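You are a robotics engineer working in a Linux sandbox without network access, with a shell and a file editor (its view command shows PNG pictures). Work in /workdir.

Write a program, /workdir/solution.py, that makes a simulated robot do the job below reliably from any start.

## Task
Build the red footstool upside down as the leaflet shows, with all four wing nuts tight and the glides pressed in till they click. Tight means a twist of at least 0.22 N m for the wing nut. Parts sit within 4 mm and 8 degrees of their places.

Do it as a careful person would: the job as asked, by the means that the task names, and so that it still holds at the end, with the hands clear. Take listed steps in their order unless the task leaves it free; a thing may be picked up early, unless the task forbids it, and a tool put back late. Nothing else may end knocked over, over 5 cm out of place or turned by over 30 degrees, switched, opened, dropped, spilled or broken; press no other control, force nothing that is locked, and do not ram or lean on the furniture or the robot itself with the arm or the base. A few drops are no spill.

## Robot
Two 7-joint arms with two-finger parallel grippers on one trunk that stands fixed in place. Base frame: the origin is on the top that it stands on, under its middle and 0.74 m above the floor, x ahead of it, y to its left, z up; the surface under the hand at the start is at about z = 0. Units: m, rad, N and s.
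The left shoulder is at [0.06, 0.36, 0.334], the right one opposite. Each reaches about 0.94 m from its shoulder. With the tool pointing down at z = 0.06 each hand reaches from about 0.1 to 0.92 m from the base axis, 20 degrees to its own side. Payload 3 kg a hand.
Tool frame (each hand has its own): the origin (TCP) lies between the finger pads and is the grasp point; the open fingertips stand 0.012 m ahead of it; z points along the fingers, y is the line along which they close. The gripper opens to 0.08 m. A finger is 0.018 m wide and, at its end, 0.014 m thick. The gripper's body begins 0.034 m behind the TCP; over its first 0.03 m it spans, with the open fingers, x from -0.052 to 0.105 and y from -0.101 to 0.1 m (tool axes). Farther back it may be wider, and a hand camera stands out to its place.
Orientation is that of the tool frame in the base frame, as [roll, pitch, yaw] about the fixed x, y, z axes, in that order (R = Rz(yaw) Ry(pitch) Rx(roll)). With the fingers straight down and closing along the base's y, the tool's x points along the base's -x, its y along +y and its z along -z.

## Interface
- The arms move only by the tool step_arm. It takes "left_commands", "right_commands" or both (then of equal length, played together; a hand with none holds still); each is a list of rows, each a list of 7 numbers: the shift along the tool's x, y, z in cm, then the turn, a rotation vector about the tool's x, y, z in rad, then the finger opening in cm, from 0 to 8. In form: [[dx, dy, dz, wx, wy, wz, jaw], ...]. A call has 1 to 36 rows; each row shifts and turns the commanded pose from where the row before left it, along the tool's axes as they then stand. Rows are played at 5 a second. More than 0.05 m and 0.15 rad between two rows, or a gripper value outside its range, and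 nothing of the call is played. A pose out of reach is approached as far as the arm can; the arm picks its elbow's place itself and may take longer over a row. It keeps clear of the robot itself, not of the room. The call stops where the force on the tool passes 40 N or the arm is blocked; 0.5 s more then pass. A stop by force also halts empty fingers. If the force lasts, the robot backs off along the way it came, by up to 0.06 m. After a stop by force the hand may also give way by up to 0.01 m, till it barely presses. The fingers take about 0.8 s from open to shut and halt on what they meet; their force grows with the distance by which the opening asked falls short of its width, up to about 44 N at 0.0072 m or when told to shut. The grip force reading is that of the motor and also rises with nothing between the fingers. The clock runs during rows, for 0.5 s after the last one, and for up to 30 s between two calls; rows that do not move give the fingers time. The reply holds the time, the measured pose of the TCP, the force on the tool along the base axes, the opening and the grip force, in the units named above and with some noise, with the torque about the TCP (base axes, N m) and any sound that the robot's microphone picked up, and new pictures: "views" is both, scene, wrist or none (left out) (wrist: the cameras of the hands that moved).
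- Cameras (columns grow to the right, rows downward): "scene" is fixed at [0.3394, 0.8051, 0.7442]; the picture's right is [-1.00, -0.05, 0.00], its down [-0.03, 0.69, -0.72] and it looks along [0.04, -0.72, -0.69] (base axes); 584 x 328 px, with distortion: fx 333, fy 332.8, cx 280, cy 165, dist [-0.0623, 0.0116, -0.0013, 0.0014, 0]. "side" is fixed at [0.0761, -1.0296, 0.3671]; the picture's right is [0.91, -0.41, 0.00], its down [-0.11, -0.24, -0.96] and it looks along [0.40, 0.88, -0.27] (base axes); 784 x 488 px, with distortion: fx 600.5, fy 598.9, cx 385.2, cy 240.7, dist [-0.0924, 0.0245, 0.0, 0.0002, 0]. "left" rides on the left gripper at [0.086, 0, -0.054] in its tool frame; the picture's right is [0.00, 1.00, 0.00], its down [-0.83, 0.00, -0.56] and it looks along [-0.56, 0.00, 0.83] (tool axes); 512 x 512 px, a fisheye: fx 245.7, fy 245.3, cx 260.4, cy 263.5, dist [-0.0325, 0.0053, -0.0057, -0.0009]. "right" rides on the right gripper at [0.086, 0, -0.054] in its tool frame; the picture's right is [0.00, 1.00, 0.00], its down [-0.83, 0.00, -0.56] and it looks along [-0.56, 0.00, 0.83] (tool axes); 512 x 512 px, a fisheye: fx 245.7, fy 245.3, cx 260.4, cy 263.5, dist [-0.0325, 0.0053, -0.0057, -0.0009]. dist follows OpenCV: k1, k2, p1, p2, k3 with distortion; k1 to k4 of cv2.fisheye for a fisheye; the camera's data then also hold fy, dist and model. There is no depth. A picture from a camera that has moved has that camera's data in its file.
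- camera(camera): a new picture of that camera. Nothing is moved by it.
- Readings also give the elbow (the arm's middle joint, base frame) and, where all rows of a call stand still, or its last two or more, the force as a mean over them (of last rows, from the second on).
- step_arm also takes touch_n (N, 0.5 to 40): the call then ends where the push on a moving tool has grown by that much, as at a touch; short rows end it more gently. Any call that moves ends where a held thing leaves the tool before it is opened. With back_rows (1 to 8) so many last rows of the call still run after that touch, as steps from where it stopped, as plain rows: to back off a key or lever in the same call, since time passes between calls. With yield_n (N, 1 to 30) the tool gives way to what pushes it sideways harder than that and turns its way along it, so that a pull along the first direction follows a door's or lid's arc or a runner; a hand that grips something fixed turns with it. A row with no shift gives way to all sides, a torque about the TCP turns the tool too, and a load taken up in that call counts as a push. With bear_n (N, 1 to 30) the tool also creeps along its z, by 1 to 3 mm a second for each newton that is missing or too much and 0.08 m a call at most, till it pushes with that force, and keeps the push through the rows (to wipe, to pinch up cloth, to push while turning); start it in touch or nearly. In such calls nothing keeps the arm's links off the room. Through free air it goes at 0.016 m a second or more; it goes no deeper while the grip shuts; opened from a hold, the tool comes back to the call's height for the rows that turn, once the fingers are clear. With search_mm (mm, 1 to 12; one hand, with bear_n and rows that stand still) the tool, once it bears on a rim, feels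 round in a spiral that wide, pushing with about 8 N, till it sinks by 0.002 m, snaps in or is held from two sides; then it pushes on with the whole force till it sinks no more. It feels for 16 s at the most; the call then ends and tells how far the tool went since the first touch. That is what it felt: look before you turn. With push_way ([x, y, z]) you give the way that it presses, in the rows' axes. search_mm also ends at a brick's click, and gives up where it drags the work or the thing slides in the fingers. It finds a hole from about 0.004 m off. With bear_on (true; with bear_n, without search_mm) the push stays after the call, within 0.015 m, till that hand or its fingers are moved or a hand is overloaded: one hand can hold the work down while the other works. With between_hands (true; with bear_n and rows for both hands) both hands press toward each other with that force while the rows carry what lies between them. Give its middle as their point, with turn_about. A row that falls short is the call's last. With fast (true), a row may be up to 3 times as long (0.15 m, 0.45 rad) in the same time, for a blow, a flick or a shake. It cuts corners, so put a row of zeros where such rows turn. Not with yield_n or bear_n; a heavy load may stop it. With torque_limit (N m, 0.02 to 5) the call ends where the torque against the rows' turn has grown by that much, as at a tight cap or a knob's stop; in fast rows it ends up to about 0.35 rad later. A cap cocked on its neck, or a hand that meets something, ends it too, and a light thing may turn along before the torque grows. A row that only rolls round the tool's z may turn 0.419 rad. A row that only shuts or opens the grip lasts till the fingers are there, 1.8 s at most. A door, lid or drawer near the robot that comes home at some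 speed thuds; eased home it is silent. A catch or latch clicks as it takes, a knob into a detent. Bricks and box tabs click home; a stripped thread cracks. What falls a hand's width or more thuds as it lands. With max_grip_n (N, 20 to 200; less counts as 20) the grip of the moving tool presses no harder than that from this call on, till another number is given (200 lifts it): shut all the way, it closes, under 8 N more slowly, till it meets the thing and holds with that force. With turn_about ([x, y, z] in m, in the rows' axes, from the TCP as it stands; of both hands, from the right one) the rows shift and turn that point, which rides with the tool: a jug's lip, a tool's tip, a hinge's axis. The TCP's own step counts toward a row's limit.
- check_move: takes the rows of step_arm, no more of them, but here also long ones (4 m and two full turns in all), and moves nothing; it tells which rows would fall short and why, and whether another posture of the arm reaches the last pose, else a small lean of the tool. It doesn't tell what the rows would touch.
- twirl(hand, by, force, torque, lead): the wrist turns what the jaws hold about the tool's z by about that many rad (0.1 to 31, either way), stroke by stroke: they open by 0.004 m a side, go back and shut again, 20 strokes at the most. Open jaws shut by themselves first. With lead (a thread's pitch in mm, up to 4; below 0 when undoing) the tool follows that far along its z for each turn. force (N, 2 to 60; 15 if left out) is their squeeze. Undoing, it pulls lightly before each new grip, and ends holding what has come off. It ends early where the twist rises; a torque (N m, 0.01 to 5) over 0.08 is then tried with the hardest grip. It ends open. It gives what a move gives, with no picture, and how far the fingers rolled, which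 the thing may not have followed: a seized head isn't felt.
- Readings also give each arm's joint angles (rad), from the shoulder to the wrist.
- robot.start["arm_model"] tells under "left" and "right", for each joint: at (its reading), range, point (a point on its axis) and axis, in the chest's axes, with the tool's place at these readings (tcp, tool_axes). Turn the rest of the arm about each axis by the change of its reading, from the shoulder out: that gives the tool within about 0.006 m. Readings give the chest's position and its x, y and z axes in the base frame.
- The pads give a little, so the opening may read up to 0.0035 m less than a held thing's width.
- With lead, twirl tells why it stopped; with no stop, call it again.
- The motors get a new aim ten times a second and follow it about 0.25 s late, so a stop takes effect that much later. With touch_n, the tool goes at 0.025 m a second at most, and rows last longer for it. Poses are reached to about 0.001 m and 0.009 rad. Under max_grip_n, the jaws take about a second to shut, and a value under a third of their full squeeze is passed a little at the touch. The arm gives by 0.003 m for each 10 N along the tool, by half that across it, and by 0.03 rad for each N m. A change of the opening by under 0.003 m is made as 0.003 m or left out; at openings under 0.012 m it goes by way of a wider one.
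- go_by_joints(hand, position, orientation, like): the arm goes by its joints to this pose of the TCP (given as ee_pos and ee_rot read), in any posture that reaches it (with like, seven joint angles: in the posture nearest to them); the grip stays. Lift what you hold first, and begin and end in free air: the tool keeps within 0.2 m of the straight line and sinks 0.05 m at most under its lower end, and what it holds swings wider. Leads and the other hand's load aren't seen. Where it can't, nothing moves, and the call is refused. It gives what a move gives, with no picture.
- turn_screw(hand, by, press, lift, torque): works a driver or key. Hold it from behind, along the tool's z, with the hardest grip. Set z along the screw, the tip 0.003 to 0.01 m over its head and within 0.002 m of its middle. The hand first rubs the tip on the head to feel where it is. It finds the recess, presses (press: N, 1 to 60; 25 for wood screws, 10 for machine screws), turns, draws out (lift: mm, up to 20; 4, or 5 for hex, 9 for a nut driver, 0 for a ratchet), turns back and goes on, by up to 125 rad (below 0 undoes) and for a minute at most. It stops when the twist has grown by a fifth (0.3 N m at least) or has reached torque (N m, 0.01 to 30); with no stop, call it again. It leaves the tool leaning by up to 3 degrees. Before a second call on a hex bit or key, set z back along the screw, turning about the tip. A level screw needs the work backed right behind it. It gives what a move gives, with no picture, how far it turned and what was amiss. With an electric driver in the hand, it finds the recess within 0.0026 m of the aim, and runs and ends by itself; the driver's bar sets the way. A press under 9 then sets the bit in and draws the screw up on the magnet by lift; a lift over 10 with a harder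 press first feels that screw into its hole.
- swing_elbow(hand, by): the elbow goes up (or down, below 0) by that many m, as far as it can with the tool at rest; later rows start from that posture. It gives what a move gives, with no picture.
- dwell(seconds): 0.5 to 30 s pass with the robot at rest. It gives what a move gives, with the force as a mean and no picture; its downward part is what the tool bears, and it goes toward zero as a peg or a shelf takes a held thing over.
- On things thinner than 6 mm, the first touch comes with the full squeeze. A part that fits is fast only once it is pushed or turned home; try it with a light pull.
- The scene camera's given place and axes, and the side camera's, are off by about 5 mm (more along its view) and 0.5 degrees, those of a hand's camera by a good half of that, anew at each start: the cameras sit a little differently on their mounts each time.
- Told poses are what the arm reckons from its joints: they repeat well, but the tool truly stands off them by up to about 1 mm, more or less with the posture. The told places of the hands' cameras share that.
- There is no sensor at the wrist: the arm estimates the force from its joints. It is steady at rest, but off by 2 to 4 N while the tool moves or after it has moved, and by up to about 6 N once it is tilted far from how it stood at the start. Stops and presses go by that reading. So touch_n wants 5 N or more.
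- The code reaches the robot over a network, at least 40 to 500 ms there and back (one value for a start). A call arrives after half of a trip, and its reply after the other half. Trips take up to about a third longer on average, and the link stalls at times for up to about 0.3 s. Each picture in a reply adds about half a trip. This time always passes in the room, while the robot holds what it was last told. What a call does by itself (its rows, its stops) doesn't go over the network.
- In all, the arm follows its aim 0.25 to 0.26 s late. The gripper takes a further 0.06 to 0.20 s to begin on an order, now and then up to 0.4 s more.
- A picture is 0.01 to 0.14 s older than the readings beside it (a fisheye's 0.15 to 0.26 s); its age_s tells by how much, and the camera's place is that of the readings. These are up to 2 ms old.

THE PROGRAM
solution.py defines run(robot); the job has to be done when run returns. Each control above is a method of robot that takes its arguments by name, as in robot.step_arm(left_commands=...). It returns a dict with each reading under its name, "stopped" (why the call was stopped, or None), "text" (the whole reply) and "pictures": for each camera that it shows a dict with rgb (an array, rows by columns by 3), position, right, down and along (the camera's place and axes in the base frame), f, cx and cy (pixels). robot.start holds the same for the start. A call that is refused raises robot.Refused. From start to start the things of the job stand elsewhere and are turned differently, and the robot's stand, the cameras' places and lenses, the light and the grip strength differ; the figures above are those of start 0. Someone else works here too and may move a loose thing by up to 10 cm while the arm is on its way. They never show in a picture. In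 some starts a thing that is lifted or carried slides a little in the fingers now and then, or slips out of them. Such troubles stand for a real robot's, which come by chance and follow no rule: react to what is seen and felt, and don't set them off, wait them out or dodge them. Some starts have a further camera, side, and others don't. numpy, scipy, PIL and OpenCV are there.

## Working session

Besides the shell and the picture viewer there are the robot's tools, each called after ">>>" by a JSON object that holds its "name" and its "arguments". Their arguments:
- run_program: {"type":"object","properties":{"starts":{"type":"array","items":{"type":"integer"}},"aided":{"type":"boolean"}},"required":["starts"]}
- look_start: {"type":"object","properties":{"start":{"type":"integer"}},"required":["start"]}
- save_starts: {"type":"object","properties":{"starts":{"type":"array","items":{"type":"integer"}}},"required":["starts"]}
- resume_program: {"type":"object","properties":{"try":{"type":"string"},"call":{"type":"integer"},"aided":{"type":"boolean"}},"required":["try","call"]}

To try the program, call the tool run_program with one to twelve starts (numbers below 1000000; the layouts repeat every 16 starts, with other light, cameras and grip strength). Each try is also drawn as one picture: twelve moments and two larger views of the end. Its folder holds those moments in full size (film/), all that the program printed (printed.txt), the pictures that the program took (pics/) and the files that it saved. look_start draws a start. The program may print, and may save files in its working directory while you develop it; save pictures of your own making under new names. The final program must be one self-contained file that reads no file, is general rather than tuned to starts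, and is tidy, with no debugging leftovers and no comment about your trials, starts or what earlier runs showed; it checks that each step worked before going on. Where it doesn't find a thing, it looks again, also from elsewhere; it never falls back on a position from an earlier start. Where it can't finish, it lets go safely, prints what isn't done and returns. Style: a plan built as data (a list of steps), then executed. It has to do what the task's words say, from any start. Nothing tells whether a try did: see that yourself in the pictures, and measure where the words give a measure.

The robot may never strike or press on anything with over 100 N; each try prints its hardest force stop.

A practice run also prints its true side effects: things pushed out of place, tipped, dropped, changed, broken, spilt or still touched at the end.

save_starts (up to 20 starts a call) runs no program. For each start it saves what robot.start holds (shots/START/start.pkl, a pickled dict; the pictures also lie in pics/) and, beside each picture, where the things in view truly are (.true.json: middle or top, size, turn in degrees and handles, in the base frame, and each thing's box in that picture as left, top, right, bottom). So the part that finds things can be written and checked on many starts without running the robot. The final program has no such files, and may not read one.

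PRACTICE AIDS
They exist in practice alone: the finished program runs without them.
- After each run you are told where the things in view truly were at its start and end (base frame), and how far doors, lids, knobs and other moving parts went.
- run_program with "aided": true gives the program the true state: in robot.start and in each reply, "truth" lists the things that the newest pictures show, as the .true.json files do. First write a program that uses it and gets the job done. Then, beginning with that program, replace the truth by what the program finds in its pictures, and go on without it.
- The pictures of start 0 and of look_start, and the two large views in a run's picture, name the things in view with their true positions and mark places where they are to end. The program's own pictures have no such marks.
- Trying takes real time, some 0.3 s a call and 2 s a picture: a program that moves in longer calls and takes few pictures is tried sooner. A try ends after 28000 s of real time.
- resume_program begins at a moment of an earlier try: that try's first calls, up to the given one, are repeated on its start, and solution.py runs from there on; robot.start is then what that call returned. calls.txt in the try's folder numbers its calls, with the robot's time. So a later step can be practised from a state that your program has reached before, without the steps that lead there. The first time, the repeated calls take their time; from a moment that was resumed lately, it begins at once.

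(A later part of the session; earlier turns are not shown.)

```bash
cd /workdir; cat dev/t_push.py dev/t_blame.py dev/t_plan.py dev/both.sh; sed -n 1,200p dev/harness.py
```

```text
import sys; sys.path.insert(0,'/workdir/dev')
from t_plan import *
def fake(shop,log):
    def take(m): return True
    def set_down(m):
        b=m.start.site.body; log.append(f'aside {b.shape.name} {b.middle[:2].round(2)} {describe(m)} -> {m.goal.site.T[:2,3].round(2)}'); do(shop,m)
    def slide(part,moving):
        t=time.time(); body=moving[0]; ch=shop.slides(part,moving,shop.bodies); t1=time.time()-t
        try: arm,c=shop.prepare(ch,moving,HOVER+0.05)
        except NoRoom: log.append(f'noslide {body.shape.name} for {part.shape.name} {part.middle[:2].round(2)} n{len(ch)} {t1:.0f}+{time.time()-t-t1:.0f}s'); raise
        T=c.poses[0]; log.append(f'slide {body.shape.name} {body.middle[:2].round(2)} {arm.hand[0]}{c.cost:.1f} w{c.opening*1000:.0f} p{np.degrees(np.arcsin(T[2,0])):.0f} r{np.degrees(np.arcsin(T[2,1])):.0f} at {(apply(inv(body.T),apply(T,Z*0.01))*1000).round()} by {((c.poses[-1]-T)[:2,3]*1000).round()} turn {gap(body.T,c.result)[1]/DEG:.0f} n{len(ch)} {t1:.0f}+{time.time()-t-t1:.0f}s')
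        if body is part: body.T=c.result
        else: shop.shift_top(c.result)
        shop.mishaps.append(T); arm.swing(arm.chain.follow(arm.q,[raised(c.poses[-1],HOVER+0.05)])[0][-1])
    shop.take,shop.set_down,shop.slide=take,set_down,slide
def room_made(shop):
    log=[]; fake(shop,log)
    for _ in range(4):
        try: shop.make_room([TOP]); break
        except Trouble as e: log.append(f'!!{e}')
    return log
if __name__=='__main__':
  for n in map(int,sys.argv[1:]):
    t=time.time(); log=room_made(shop_of(n)); print(n,f'{time.time()-t:.0f}s','\n    '.join(log),flush=True)
import sys; sys.path.insert(0,'/workdir/dev')
from t_why import *
import collections
def blame(shop,arm,room,q,hand):
    F=arm.chain.frames(q); b=arm.chain.balls(F); c={}
    mv=BALL_LINK>1
    d=room.tree.query(b[mv])[0]-BALL_RADIUS[mv]; c['thing-l%d'%BALL_LINK[mv][d.argmin()]]=d.min()
    d=b[mv,2]-BALL_RADIUS[mv]; c['table-l%d'%BALL_LINK[mv][d.argmin()]]=d.min()
    fixed=np.concatenate([room.balls,b[BALL_LINK<2]]); radii=np.concatenate([room.radii,BALL_RADIUS[BALL_LINK<2]])
    names=['ownbase']*6+['otherbase']*6+['o%d'%l for l in BALL_LINK]+['ohand']*6+['own']*7
    d=norm(b[BALL_LINK>3,None]-fixed)-BALL_RADIUS[BALL_LINK>3,None]-radii-LINK_MARGIN; c['l%d-%s'%(BALL_LINK[BALL_LINK>3][d.min(1).argmin()],names[d.min(0).argmin()])]=d.min()
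    d=hand.distance(apply(inv(F[7]),fixed))-radii-HAND_MARGIN; c['hand-'+names[d.argmin()]]=d.min()
    k=min(c,key=c.get); return k,c[k]
def tell(shop,Ts,ws,bodies):
  for arm in shop.arms:
    room=shop.room(arm,bodies); res=collections.defaultdict(list)
    for T,w in zip(Ts,ws):
        hand=hand_solids(w); qs=arm.chain.postures(T,48); qs=qs[arm.chain.slack(qs)>0.06]
        if not len(qs): res['noIK'].append(0); continue
        r=room.around_arm(qs,hand); k,v=blame(shop,arm,room,qs[r.argmax()],hand); res[k].append(round(v*1000))
    print('  ',arm.hand,{k:(len(v),max(v)) for k,v in res.items()})
if __name__=='__main__':
  for c in CASES[6],CASES[1]:
    shop,body,stays=case(*c); ch=shop.slides(body,[body],stays); print(c[0],body.shape.name,len(ch))
    seen={}
    for x in ch: seen[x.poses[0].tobytes()]=x
    ch=list(seen.values()); room=shop.room(shop.arms[0],stays)
    ok=[x for x in ch if room.around_tool(x.poses[0],hand_solids(x.opening),[body])>0.003]
    ok2=[x for x in ok if room.shaft(x.poses[0],0.115,hand_solids(x.opening),[])<9]
    print(len(ch),len(ok),len(ok2))
    tell(shop,[x.poses[0] for x in ok2],[x.opening for x in ok2],stays)
    pl=shop.planner([body],stays); idx=np.argwhere(np.isfinite(pl.first.cost[0]))
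    print(' grasps',len(idx)); tell(shop,[pl.first.sites[s].T@pl.grasps[g].T for g,s in idx],[pl.grasps[g].width+SPARE for g,s in idx],stays)
import sys; sys.path.insert(0,'/workdir/dev')
from dv import *
BYNAME={s.name:s for s in STOCK}
class FakeRobot:
    def __init__(s,n): s.start=pickle.load(open(f'/workdir/shots/{n%16}/start.pkl','rb'))
def swing(arm,q,room=None):
    arm.q=q; arm.T=arm.aim=arm.chain.frames(q)[7]; arm.swings=getattr(arm,'swings',0)+1
    if arm.held: arm.held.T=arm.T@arm.in_hand
    return True
def fingers(arm,o): arm.opening=o; arm.width=o
Arm.swing=swing; Arm.fingers=fingers
def shop_of(n):
    shop=Fitter(FakeRobot(n))
    shop.bodies=[Body(BYNAME[k],T,s) for k,T,s in pickle.load(open(f'/workdir/data/found{n}.pkl','rb'))]
    shop.fixed[2:]=[Body(NEXT_TABLE, pose((0, y + 0.22 * np.sign(y), 0))) for y in (-0.72,0.72)]
    for a in shop.arms: a.swing(PARKED)
    return shop
def describe(m):
    g=m.grasp.T; s=m.goal.site
    return f"{m.arm.hand[0]}{m.cost:.1f} x{g[0,3]*1000:.0f} z{g[2,3]*1000:.0f} p{np.degrees(np.arctan2(g[2,0],-g[2,2])):.0f}"+(f' d{s.drop*1000:.0f}' if s.drop else '')+('' if s.seat else f' SPOT tilt{np.degrees(np.arccos(s.T[2,2].clip(-1,1))):.0f} z{s.T[2,3]*1000:.0f}')
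def do(shop,m):
    arm,b=m.arm,m.start.site.body; b.T=m.start.site.T
    arm.fingers(m.grasp.width+SPARE); shop.travel(arm,m.start.posture)
    arm.fingers(m.grasp.width); arm.held,arm.in_hand=b,inv(m.grasp.T); b.T=arm.T@arm.in_hand
    try: shop.travel(arm,m.goal.posture)
    finally:
        arm.held=None; b.T=m.goal.site.T; arm.fingers(m.grasp.width+LET_GO)
        if m.goal.site.seat: shop.built[m.goal.site.seat]=b
def fill(shop,seats,force=True):
    out=[]
    for _ in range(len(seats)+4):
        free=[s for s in seats if s not in shop.built]
        if not free: break
        try:
            m=shop.choose(free); out.append(describe(m)); do(shop,m)
        except Trouble as e:
            loose=shop.loose(seats[0].shape)
            out.append(f'!!{e} {[b.T[:3,3].round(2).tolist() for b in loose]}')
            if free[0] not in shop.built:
                b=loose[0] if loose else Body(seats[0].shape,np.eye(4)); b.T=shop.target(free[0]); shop.built[free[0]]=b
                if not loose: shop.bodies.append(b)
    return out
def chore(shop,chores,seat):
    try:
        arm,c=shop.prepare(chores,[shop.built[seat]],seat.high); T=inv(shop.top.T)@c.poses[0]
        return f'{arm.hand[0]}{c.cost:.1f} y{np.degrees(np.arctan2(-T[1,1],T[0,1])):.0f} p{np.degrees(np.arcsin(T[2,0])):.0f} n{len(c.poses)}'
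    except Trouble as e: return f'!!{e}'
if __name__=='__main__':
  for n in map(int,sys.argv[1:]):
    shop=shop_of(n); print('layout',n)
    for step in PLAN[1:]:
        t=time.time()
        if step.action is Fitter.set_in: out=fill(shop,step.targets)
        elif step.action is Fitter.tighten:
            out=[]
            for s in step.targets:
                foot=shop.foot(s); out.append(chore(shop,cranks(foot),s)); shop.built[s].T[2,3]=foot[2]
                out.append(chore(shop,strokes(foot,shop.rng.uniform(0,3.14),0.1),s))
        else: out=[chore(shop,presses(apply(shop.target(s),Z*GLIDE_TOP*MM)),s) for s in step.targets]
        print(f'  {step.targets[0].shape.name} {time.time()-t:.0f}s:',' | '.join(out),flush=True)
#!/bin/bash
# both.sh script.py : runs it on the 16 layouts in two halves
cd /workdir/dev; export OMP_NUM_THREADS=1
timeout ${T:-570} python3 $1 0 1 2 3 4 5 6 7 > /tmp/a.txt 2>&1 & timeout ${T:-570} python3 $1 8 9 10 11 12 13 14 15 > /tmp/b.txt 2>&1; wait; cat /tmp/a.txt /tmp/b.txt


# ======== dev harness
import pickle, time, io, traceback
np.set_printoptions(precision=2, suppress=True, linewidth=200)
LOGF = open('log.txt', 'w', buffering=1)
def SAY(*a): print(*a, file=LOGF)
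def NOTE(what, body, before, axes=None):
    s = strayed(body, before); R = (before if axes is None else axes)[:3, :3]
    SAY(f'  {what} {body.shape.name} score {body.score:.2f} at', body.T[:3, 3] / MM, f'yaw {yaw_of(body.T) / DEG:.1f} tilt {np.arccos(body.T[2, 2].clip(-1, 1)) / DEG:.1f} moved', s[:3] @ R / MM, s[3:] @ R / DEG)
LIMIT, MAX_TROUBLES, TROUBLES = 2700, 9, [0]
class Abort(Exception): pass
class Spy:
    def __init__(s, robot, calls=0): s.r, s.start, s.Refused, s.calls, s.last = robot, robot.start, robot.Refused, calls, robot.start
    @staticmethod
    def peak(): import resource; return resource.getrusage(resource.RUSAGE_SELF).ru_maxrss // 1024
    def __getattr__(s, name):
        def call(**k):
            s.calls += 1
            if s.last.get('time', 0) > LIMIT or TROUBLES[0] > MAX_TROUBLES: raise Abort('dev cap')
            hand = k.get('hand') or ('left' if 'left_commands' in k else 'right')
            opts = {a: (len(b) if a.endswith('commands') else b) for a, b in k.items() if a not in ('position', 'orientation', 'like', 'hand') and b != 'none' and b != 200}
            try: r = getattr(s.r, name)(**k)
            except s.r.Refused as e:
                SAY(f'#{s.calls} {name} REFUSED', e, np.array(s.last[hand + '_joint angles']), np.array(k.get('like', 0))); raise
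            if hand + '_ee_pos' in r:
                s.last = r
                if 'like' in k and np.abs(np.array(r[hand + '_joint angles']) - k['like'])[[1, 3, 5]].max() > 0.08: SAY('  OTHER POSTURE', np.array(r[hand + '_joint angles']), np.array(k['like']))
                extra = [l for l in r['text'].split('\n') if l and not l.startswith(('time', 'left_', 'right_', 'chest', 'left joints allow', 'right joints allow', 'stopped'))]
                SAY(f'#{s.calls} t{r["time"]:.1f} {hand[0]} {name[:7]}', ' '.join(f'{a[:5]}={b}' for a, b in opts.items()), 'p', np.array(r[hand + '_ee_pos']) / MM, 'F', np.array(r[hand + '_contact_force']).round(1), 'M', np.array(r[hand + '_ft_torque']),
                    f'w{r[hand + "_gripper_width"] / MM:.1f} g{r[hand + "_grip_force"]}', (r['stopped'] or '').split('; the commanded')[0].replace('the force on the tool changed by as much as was asked', 'TOUCH'), ' | '.join(extra)[:400])
            return r
        return call
SHAPES = {k: v for k, v in globals().items() if isinstance(v, Shape)}
SHAPES.update({f'{k}{i}': s for k, v in list(globals().items()) if k.endswith('_SEATS') for i, s in enumerate(v)})
def save(shop, name, extra=None):
    ids = {id(v): k for k, v in SHAPES.items()}; spy = shop.arms[0].robot
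    class P(pickle.Pickler):
        def persistent_id(s, o):
            if o is spy: return 'robot'
            if isinstance(o, type) and o.__module__ == Body.__module__: return 'class ' + o.__name__
            return ids.get(id(o))
    with open(f'{name}.pkl', 'wb') as f: P(f).dump((spy.calls, shop, extra))
    SAY(f'== saved {name} at call {spy.calls}, cpu {time.process_time():.0f} t{spy.last.get("time", 0):.0f} mem {Spy.peak()}')
def restore(robot, path):
    spy = Spy(robot)
    class U(pickle.Unpickler):
        def persistent_load(s, k): return spy if k == 'robot' else globals()[k[6:]] if k.startswith('class ') else SHAPES[k]
    spy.calls, shop, extra = U(open(path, 'rb')).load()
    for arm in shop.arms:
        if arm.hand + '_ee_pos' in robot.start: arm.note(robot.start)
        vars(arm).setdefault('trail', []); arm.chain.centres = BALL_CENTRE * np.where(BALL_LINK[:, None] % 2, (1, 1, arm.chain.sign[0]), (1, arm.chain.sign[0], 1))
    return shop, extra
_look = Workplace.look
def look_and_keep(self, arm, *a, **k):
    view = _look(self, arm, *a, **k); view.call = arm.robot.calls
    tones, view.tones = view.tones, None
    keep = copy.copy(view); keep.lens = copy.deepcopy(view.lens); view.tones = tones
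    pickle.dump(({k: v for k, v in vars(keep).items() if k not in ('lens', 'hand')}, keep.lens.shift, keep.lens.gains, arm.width, arm.hand, [(b.shape.name, b.T, b is arm.held, b in self.built.values()) for b in self.bodies]), open(f'v{view.call}.pkl', 'wb'))
    return view
Workplace.look = look_and_keep
def wrap_method(cls, name, fn):
    old = getattr(cls, name)
    setattr(cls, name, lambda self, *a, **k: fn(old, self, *a, **k))
def _refit(old, self, body, views, *lee):
    seen = old(self, body, views, *lee)
    NOTE('held' if body is self.active.held else 'refit', seen, body.T, self.active.T if body is self.active.held else None); return seen
wrap_method(Workplace, 'refit', _refit)
def describe(m):
    g, s = m.grasp.T, m.goal.site
    return f"{m.arm.hand[0]}{m.cost:.1f} x{g[0,3]*1000:.0f} z{g[2,3]*1000:.0f} p{np.degrees(np.arctan2(g[2,0],-g[2,2])):.0f} w{m.grasp.width*1000:.0f}" + (f' d{s.drop*1000:.0f}' if s.drop else '') + (' from ' + str((m.start.site.T[:3, 3] / MM).round()) if m.start else ' held') + ('' if s.seat else f' SPOT tilt{np.degrees(np.arccos(s.T[2,2].clip(-1,1))):.0f}') + ' to ' + str((s.T[:3, 3] / MM).round())
def _choose(old, self, seats):
    t = time.process_time(); m = old(self, seats); SAY(f'-- choose {seats[0].shape.name}: {m and describe(m)} ({time.process_time() - t:.1f}s)'); return m
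wrap_method(Builder, 'choose', _choose)
def _prepare(old, self, chores, body, high):
    t = time.process_time(); arm, c = old(self, chores, body, high); T = inv(self.top.T) @ c.poses[0]
    SAY(f'-- prepare {arm.hand[0]}{c.cost:.1f} y{np.degrees(np.arctan2(-T[1,1],T[0,1])):.0f} p{np.degrees(np.arcsin(T[2,0])):.0f} n{len(c.poses)} z{c.poses[0][2,3] * 1000:.0f} ({time.process_time() - t:.1f}s)'); return arm, c
wrap_method(Builder, 'prepare', _prepare)
def _see_nut(old, self, seat, views):
    before = self.built[seat].T
    try: return old(self, seat, views)
    finally: NOTE('nut', self.built[seat], before)
wrap_method(Fitter, 'see_nut', _see_nut)
def _search(old, self, *a, **k):
    known = list(self.bodies); old(self, *a, **k)
    for b in self.bodies:
        if b not in known: NOTE('found', b, b.T)
    SAY('  hints', [(h.shape.name, (h.middle / MM).round().tolist(), round(h.score, 2)) for h in self.hints][:6])
wrap_method(Workplace, 'search', _search)
def _review(old, self, place, *a): SAY('-- review', place / MM); return old(self, place, *a)
wrap_method(Workplace, 'review', _review)
_trouble = Trouble.__init__
def _told(self, *a): _trouble(self, *a); TROUBLES[0] += 1; SAY('!! TROUBLE', *a, '<', ' '.join(f.name for f in traceback.extract_stack()[-6:-1]))
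Trouble.__init__ = _told
def _turn_to_slots(leg, views, others, bias=0.0, old=turn_to_slots):
    before = leg.T; sure = old(leg, views, others, bias); SAY(f'  slots sure {sure:.2f} turned {gap(before, leg.T)[1] / DEG:.0f} bias {bias} at', leg.middle / MM); return sure
turn_to_slots = _turn_to_slots
def dev_run(robot, resume=None, stop=None):
    """resume: checkpoint path; stop: index of the last plan step"""
    try:
        shop, (first, left) = restore(robot, resume) if resume else (Fitter(Spy(robot)), (0, None))
        for k, step in list(enumerate(PLAN + [LAST_STEP]))[first:None if stop is None else stop + 1]:
            def action(shop, left, k=k, step=step):
                done = getattr(Fitter, step.action.__name__ if step.action.__name__ != '<lambda>' else step.action.name)(shop, left)
                rest = [i for i, t in enumerate(step.targets) if any(t is l for l in left) and t is not done]
                save(shop, f's{k}_{len(step.targets) - len(rest)}', (k, rest) if rest else (k + 1, None)); return done
            targets = [step.targets[i] for i in left] if k == first and left else step.targets
            if not carry_out(shop, Step(step.words, action, targets)):
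                print('FAILED', step.words); save(shop, 'failed', (k, None)); carry_out(shop, LAST_STEP); return
        print('DONE', Spy.peak())
    except Abort: print('ABORTED in', step.words); save(shop, 'failed', (k, None))
    except Exception:
        SAY(traceback.format_exc()); print('CRASH', traceback.format_exc()[-600:])
def _see_held(old, self, arm, view, *a, **k):
    before = arm.held.T; r = old(self, arm, view, *a, **k); s = strayed(arm.held, before)
    if norm(s[:3]) > 0.002 or norm(s[3:]) > 0.035: SAY('  SLID', s[:3] @ arm.T[:3, :3] / MM, s[3:] @ arm.T[:3, :3] / DEG, f'score {r:.2f}')
    return r
wrap_method(Builder, 'see_held', _see_held)
def _wiggle(old, self, arm, goal, seat, stage):
    ok = old(self, arm, goal, seat, stage)
    SAY(f'  wiggle {stage / MM:.1f} {ok} ends', apply(inv(self.target(seat)) @ twins(arm.held)[0], np.outer((-1, 1), X * seat.shape.cloud[:, 0].max())).ravel() / MM); return ok
wrap_method(Builder, 'wiggle_in', _wiggle)
def _stroke(old, self, seat, before):
    w = yaw_of(self.built[seat].T); r = old(self, seat, before)
    SAY(f'-- stroke from {before:.2f} to {r:.2f}, wings advanced {wrap(w - yaw_of(self.built[seat].T) - 1, np.pi) / DEG + 57.3:.0f}'); return r
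wrap_method(Fitter, 'stroke', _stroke)
def _twist(arm, T, count, old=Fitter.twist):
    r = old(arm, T, count); SAY('  twist', count, f'[{r:.2f} {norm(arm.force[:2]) / 100:.2f}] w{arm.width / MM:.1f}'); return r
Fitter.twist = staticmethod(_twist)
def _see_top(old, self, views):
    before = self.top.T; r = old(self, views); s = strayed(self.top, before)
    SAY(f'  top {r} at', self.top.T[:3, 3] / MM, 'moved', s[:3] / MM, f'{s[5] / DEG:.1f}'); return r
wrap_method(Workplace, 'see_top', _see_top)
```

```bash
cd /workdir; cat dev/t_why.py dev/maps.py dev/ed.py; cat src/10_kin.py; sed -n 1,60p src/25_parts.py
```

```text
import sys; sys.path.insert(0,'/workdir/dev')
from t_plan import *
def why(shop,body,bodies):
    pl=shop.planner([body],bodies); acc=pl.first
    for a,arm in enumerate(shop.arms):
        idx=np.argwhere(np.isfinite(acc.cost[a])); idx=idx[np.argsort(acc.cost[a][tuple(idx.T)])][:150]; res={}
        for g,s in idx:
            T=acc.sites[s].T@pl.grasps[g].T; room=pl.rooms[arm]; hand=hand_solids(pl.grasps[g].width+SPARE)
            if acc.work_out(a,g,s)==1: k='shaft'
            elif np.isfinite(acc.cost[a,g,s]): k='ok'
            else:
                qs=arm.chain.postures(T,48); qs=qs[arm.chain.slack(qs)>0.06]
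                k='noIK' if not len(qs) else 'arm%d'%(10*round(room.around_arm(qs,hand).max()*100))
            res[k]=res.get(k,0)+1
        print('   ',arm.hand,len(idx),res)
CASES=[(3,LEG,(.5,.1)),(3,SHORT_CLEAT,(.05,-.21)),(6,NUT,(.16,.3)),(8,NUT,(.19,.35)),(10,SHORT_CLEAT,(.19,-.29)),(12,LEG,(.44,.25)),(12,NUT,(.18,.39)),(12,GLIDE,(.18,.27)),(15,NUT,(.14,-.25))]
def case(n,shape,near):
    shop=shop_of(n); body=min(shop.loose(shape),key=lambda b:norm(b.T[:2,3]-near))
    return shop,body,[b for b in shop.bodies if b.shape not in PARTS]+[body]
if __name__=='__main__':
  for n,shape,near in CASES:
    shop,body,stays=case(n,shape,near)
    print(n,shape.name,body.T[:3,3],'yaw',round(yaw_of(body.T)/DEG),'z',body.T[:3,2], [(b.shape.name,round(b.shape.solids.distance(apply(inv(b.T)@body.T,body.shape.cloud)).min()*1000)) for b in shop.things if b is not body and b.shape.solids.distance(apply(inv(b.T)@body.T,body.shape.cloud)).min()<0.05])
    why(shop,body,stays)
import sys; sys.path.insert(0,'/workdir/dev')
from t_plan import *
def chart(shop,title='',S=340,extra=()):
    im=np.full((int(0.85*S),int(1.4*S),3),235,np.uint8)
    px=lambda p: np.int32(np.stack([(0.7-p[...,1])*S,(0.72-p[...,0])*S],-1))
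    for y in (0.36,-0.36): cv2.circle(im,tuple(px(np.array([0.06,y])).tolist()),int(0.07*S),(90,90,90),-1)
    col={'red':(200,40,40),'wood':(190,140,70),'brass':(0,130,0),'white':(40,40,220),None:(90,90,90)}
    for b in shop.things:
        c=apply(b.T,b.shape.cloud); c=c[c[:,2]<0.25]
        for p in px(c): cv2.circle(im,tuple(p.tolist()),1,(150,150,150) if b.shape in (PLATE,BAR,LEAFLET) else (120,60,0) if b.shape is LEG else (220,160,0) if b.shape in (LONG_CLEAT,SHORT_CLEAT) else col[b.shape.colour],-1)
    for c,k in extra:
        for p in px(c): cv2.circle(im,tuple(p.tolist()),1,k,-1)
    cv2.putText(im,title,(3,16),0,0.6,(0,0,0)); return im
if __name__=='__main__':
    mont([chart(shop_of(int(n)),n,S=440) for n in sys.argv[1:]],"/workdir/pics/tmp.png",3)
def sub(path, old, new, count=1):
    path = '/workdir/' + path
    s = open(path).read()
    assert s.count(old) >= 1, (path, old)
    open(path, 'w').write(s.replace(old, new, count))
def span(path, first, last, new):
    """replace from the start of `first` up to (not including) `last` (None: the end)"""
    path = '/workdir/' + path
    s = open(path).read(); a = s.index(first); b = len(s) if last is None else s.index(last, a + 1)
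    open(path, 'w').write(s[:a] + new + s[b:])


# ---------------------------------------------------------------- the arms' kinematics

UPPER, FORE, KINK, WRIST, FLANGE = 0.316, 0.384, 0.0825, 0.088, 0.207
LINKS = [pose((a, 0, 0), X * alpha * np.pi / 2) @ pose((0, 0, d)) for a, d, alpha in
         [(0, 0, 0), (0, 0, -1), (0, UPPER, 1), (KINK, 0, 1), (-KINK, FORE, -1), (0, 0, 1), (WRIST, 0, 1)]]
TURN_LIMITS = np.array([2.6, 9, 2.1, 9, 9, 9, 9])  # they keep the arm from reaching backwards and from rolling over
ARM_BALLS = [  # link, centre in its frame, radius
    (0, (0, -0.07, 0), 0.06), (0, (0, 0, -0.07), 0.06), (1, (0, 0, 0.07), 0.06), (1, (0, 0, 0), 0.06),
    (1, (0, -0.07, 0.02), 0.06), (1, (0, -0.13, 0), 0.06), (1, (0, -0.19, 0), 0.06), (2, (0, 0, -0.07), 0.06),
    (2, (0.04, 0.03, -0.03), 0.06), (2, (0.0825, 0.055, 0), 0.057), (3, (0, 0, 0), 0.057), (3, (0, 0, 0.055), 0.057),
    (3, (-0.05, 0.04, 0.03), 0.06), (3, (-0.0825, 0.09, 0), 0.06), (4, (0, 0, -0.23), 0.058),
    (4, (0, 0.04, -0.18), 0.05), (4, (0, 0.075, -0.13), 0.04), (4, (0, 0.085, -0.07), 0.04),
    (4, (0, 0.08, 0), 0.052), (4, (0, 0.03, 0), 0.052), (5, (0, 0, 0.005), 0.05), (5, (0.045, 0, 0), 0.05),
    (5, (0.088, 0.035, 0), 0.048), (5, (0.088, -0.015, 0), 0.048), (6, (0, 0, 0.07), 0.047),
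    (6, (0.045, 0.045, 0.082), 0.028)]
BALL_LINK, BALL_CENTRE, BALL_RADIUS = (np.array(column) for column in zip(*ARM_BALLS))


def spin(angles):
    """Poses turned about z by these angles."""
    T = np.zeros(np.shape(angles) + (4, 4))
    T[..., 0, 0] = T[..., 1, 1] = np.cos(angles)
    T[..., 1, 0] = np.sin(angles)
    T[..., 0, 1] = -T[..., 1, 0]
    T[..., 2, 2] = T[..., 3, 3] = 1
    return T


class Chain:
    """One arm's joints, in the angles that the robot reads."""

    def __init__(self, start, hand):
        model, side = start['arm_model'][hand], 1 if hand == 'right' else -1
        self.low, self.high = np.array(model['range']).T.clip(-TURN_LIMITS, TURN_LIMITS)
        self.shoulder = np.array(start['chest position']) + model['point'][0]
        self.sign = np.array([side, 1, side, -1, side, -1, side])
        self.centres = BALL_CENTRE * np.where(BALL_LINK[:, None] % 2, (1, 1, side), (1, side, 1))  # the left arm mirrors the right
        self.zero = np.array([0, 0, 0, 0, 0, np.pi, side * np.pi / 4])
        self.tool = pose((0, 0, FLANGE), -Z * (np.pi + side * np.pi / 4))

    def frames(self, q):
        """The frames of the seven links and of the tool, for any array of postures."""
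        turns, T, out = spin(q * self.sign + self.zero), pose(self.shoulder), []
        for k in range(7):
            T = T @ LINKS[k] @ turns[..., k, :, :]
            out.append(T)
        return np.stack(out + [T @ self.tool], -3)

    def balls(self, frames):
        links = frames[..., BALL_LINK, :, :]
        return np.einsum('...ij,...j->...i', links[..., :3, :3], self.centres) + links[..., :3, 3]

    def apart(self, a, b):
        """How far the links stand apart in two postures."""
        return norm(self.balls(self.frames(a)) - self.balls(self.frames(b)))[..., BALL_LINK > 1].max()

    def slack(self, q):
        """How far postures stay inside the joints' ranges."""
        return np.minimum(q - self.low, self.high - q).min(-1)

    def postures(self, T, count=72):
        """The postures that reach a tool pose, sampled along the last joint."""
        q7 = np.linspace(self.low[6], self.high[6], count) * self.sign[6] + self.zero[6]
        sixth = T @ inv(self.tool) @ spin(-q7) @ inv(LINKS[6])
        v = np.einsum('nji,nj->ni', sixth[:, :3, :3], self.shoulder - sixth[:, :3, 3])
        a, b = np.hypot(UPPER, KINK), np.hypot(FORE, KINK)
        with np.errstate(invalid='ignore'):
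            q4 = np.arccos((a * a + b * b - norm(v) ** 2) / (2 * a * b)) - np.arctan(KINK / UPPER) \
                - np.arctan(KINK / FORE) - np.pi
            u = inv(LINKS[2] @ LINKS[3] @ spin(q4) @ LINKS[4])[:, :3, 3]
            spread = np.arcsin(u[:, 2] / np.hypot(v[:, 0], v[:, 1]))
        out = []
        for q6 in (spread, np.pi - spread) - np.arctan2(v[:, 1], v[:, 0]):
            w = np.einsum('nij,nj->ni', (LINKS[5] @ spin(q6))[:, :3, :3], v)
            q5 = np.arctan2(u[:, 1], u[:, 0]) - np.arctan2(w[:, 1], w[:, 0])
            R = sixth @ inv(LINKS[3] @ spin(q4) @ LINKS[4] @ spin(q5) @ LINKS[5] @ spin(q6))
            for s in (1, -1):
                out.append(np.stack([np.arctan2(s * R[:, 1, 2], s * R[:, 0, 2]), s * np.arccos(R[:, 2, 2].clip(-1, 1)),
                                     np.arctan2(s * R[:, 2, 1], -s * R[:, 2, 0]), q4, q5, q6, q7], 1))
        middle = (self.low + self.high) / 2
        q = middle + wrap((np.concatenate(out) - self.zero) * self.sign - middle)
        return q[self.slack(q) > 0]

    def follow(self, q, poses):
        """The postures through which the arm follows these tool poses, and by how much it misses them."""
        q, out, miss = np.array(q, float), [], 0
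        for T in poses:
            for _ in range(3):
                F = self.frames(q)
                axes, tool = F[..., :7, :3, 2] * self.sign[:, None], F[..., 7, :, :]
                J = np.concatenate([np.cross(axes, tool[..., None, :3, 3] - F[..., :7, :3, 3]), axes * 0.3], -1)
                error = np.concatenate([T[:3, 3] - tool[..., :3, 3], rotvec(T @ inv(tool)) * 0.3], -1)
                step = J @ np.linalg.solve(np.swapaxes(J, -1, -2) @ J + 1e-5 * np.eye(6), error[..., None])
                q = q + step[..., 0].clip(-0.3, 0.3)
            out.append(q)
            miss = np.maximum(miss, norm(error))
        return np.stack(out, -2), miss


# ---------------------------------------------------------------- the parts (mm, z up from the foot, as they are built in)

FELT, FELT_X, FELT_Y, FELT_RIM = 67.2, 275.0, 205.0, 67.4
CORD, CORD_X, CORD_Y, CORD_Z = 8.0, 140.65, 105.7, 65.0
SOCKET_X, SOCKET_Y, SOCKET = 110.0, 75.0, 21.7
STUD, STUD_X, STUD_Y, LOW_STUD, HIGH_STUD = 5.2, 58.0, 40.0, 126.0, 138.0
TENON, TENON_TOP, BLOCK, BLOCK_TOP, LEG_TOP = 20.0, 13.5, 44.0, 62.5, 178.0
SLOT, SLOT_FOOT, SLOT_DEPTH = 9.5, 21.0, 8.0
SHAFT_LOW, SHAFT_HIGH, BEAD, BORE = 28.5, 21.5, 24.3, 5.5
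RAIL, RAIL_TOP, TONGUE, TONGUE_FOOT, TONGUE_LENGTH = 16.0, 47.6, 7.4, 10.0, 6.7
NOTCH, NOTCH_FOOT = 26.6, 35.3
CLEAT, CLEAT_TOP, CLEAT_HOLE = 24.0, 11.8, 7.4
HUB_LOW, HUB_HIGH, HUB_TOP, NUT_HOLE, WING, WINGS = 14.0, 12.0, 11.0, 6.0, 3.5, 35.0
STEM, STEM_TOP, CAP, CAP_TOP, SOLE, GLIDE_TOP = 4.0, 11.1, 23.6, 19.2, 17.6, 21.8
PLATE_SIDE, PLATE_TOP, PLATE_PITCH, PLATE_HOLE = 149.5, 20.5, 39.0, 22.8
BAR_LENGTH, BAR_WIDTH, BAR_TOP, BAR_PITCH = 200.0, 36.0, 18.0, 53.5
CORNERS = list(itertools.product((1, -1), repeat=2))
STUDS = [(STUD_X, 0, LOW_STUD), (-STUD_X, 0, LOW_STUD), (0, STUD_Y, HIGH_STUD), (0, -STUD_Y, HIGH_STUD)]


def make_top():
    edges = [e for e in marking(outline(rectangle(FELT_X, FELT_Y), FELT_RIM, step=8), 'red', -1)
             if abs(e.point[0]) < 0.125 or abs(e.point[1]) < 0.09]
    for i, j in CORNERS:
        edges += marking(outline(rectangle(SOCKET, SOCKET, i * SOCKET_X, j * SOCKET_Y), FELT, step=3), 'wood')
    pieces, girths = [box(286, 216, (0, FELT))], []
    for x, y, z in STUDS:
        pieces.append(rod(STUD, (FELT, z), at(x, y)))
        girths += turning((FELT + 4, STUD), (z - 2, STUD), at(x, y), colour='any')
    for s in (-1, 1):
        for frame, end in ((at(s * CORD_X, 0, CORD_Z) @ turned(X, np.pi / 2), CORD_Y),
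                           (at(0, s * CORD_Y, CORD_Z) @ turned(Y, np.pi / 2), CORD_X)):
            girths += turning((15 - end, CORD), (end - 15, CORD), frame, step=8)
    return Shape('top', 'red', pieces, edges, girths)


def make_leg():
    b, s, d = BLOCK / 2, SLOT / 2, BLOCK / 2 - SLOT_DEPTH
    slotted = [(b, b), (s, b), (s, d), (-s, d), (-s, b), (-b, b), (-b, -b), (b, -b), (b, -s), (d, -s), (d, s), (b, s)]
    edges = outline(rectangle(TENON, TENON), 0, -Z) + outline(slotted, BLOCK_TOP) + outline(rectangle(BLOCK, BLOCK), TENON_TOP, -Z)
    edges += uprights(rectangle(TENON, TENON), 0, TENON_TOP) + uprights(rectangle(BLOCK, BLOCK), TENON_TOP, BLOCK_TOP)
    for side, (face, across) in itertools.product((-1, 1), ((X, Y), (Y, X))):
        foot = face * b + across * side * s
        edges += marking(line(foot + Z * SLOT_FOOT, foot + Z * BLOCK_TOP, face, across * side), 'dark')
    edges += circle(BEAD, LEG_TOP) + marking(circle(BORE, LEG_TOP, count=10), 'dark')
    tall = (TENON_TOP, BLOCK_TOP)
    pieces = [box(TENON, TENON, (0, TENON_TOP)), box((-b, d), (-b, d), tall), box(BLOCK, BLOCK, (TENON_TOP, SLOT_FOOT)),
              box((s, b), (s, b), tall), box((-b, -s), (d, b), tall), box((d, b), (-b, -s), tall),
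              rod(SHAFT_LOW, (BLOCK_TOP, 100)), rod(SHAFT_LOW * 0.6 + SHAFT_HIGH * 0.4, (100, 135)), rod(BEAD, (135, LEG_TOP))]
    return Shape('leg', 'wood', pieces, edges, turning((85, SHAFT_LOW), (165, SHAFT_HIGH)))


def make_rail(name, length, notch):
    end, n = length / 2 - TONGUE_LENGTH, notch / 2
    edges = outline(rectangle(2 * end, RAIL), 0, -Z) + uprights(rectangle(2 * end, RAIL), 0, RAIL_TOP)
    pieces = [box(2 * end, RAIL, (0, NOTCH_FOOT))]
    for half in (np.eye(4), turned(Z, np.pi)):
        rim = [(n, -RAIL / 2), (end, -RAIL / 2), (end, -TONGUE / 2), (length / 2, -TONGUE / 2)]
```

```bash
cd /workdir/dev; OMP_NUM_THREADS=1 python3 maps.py 3 10 12 15 6 8
```

```text
(no output)
```

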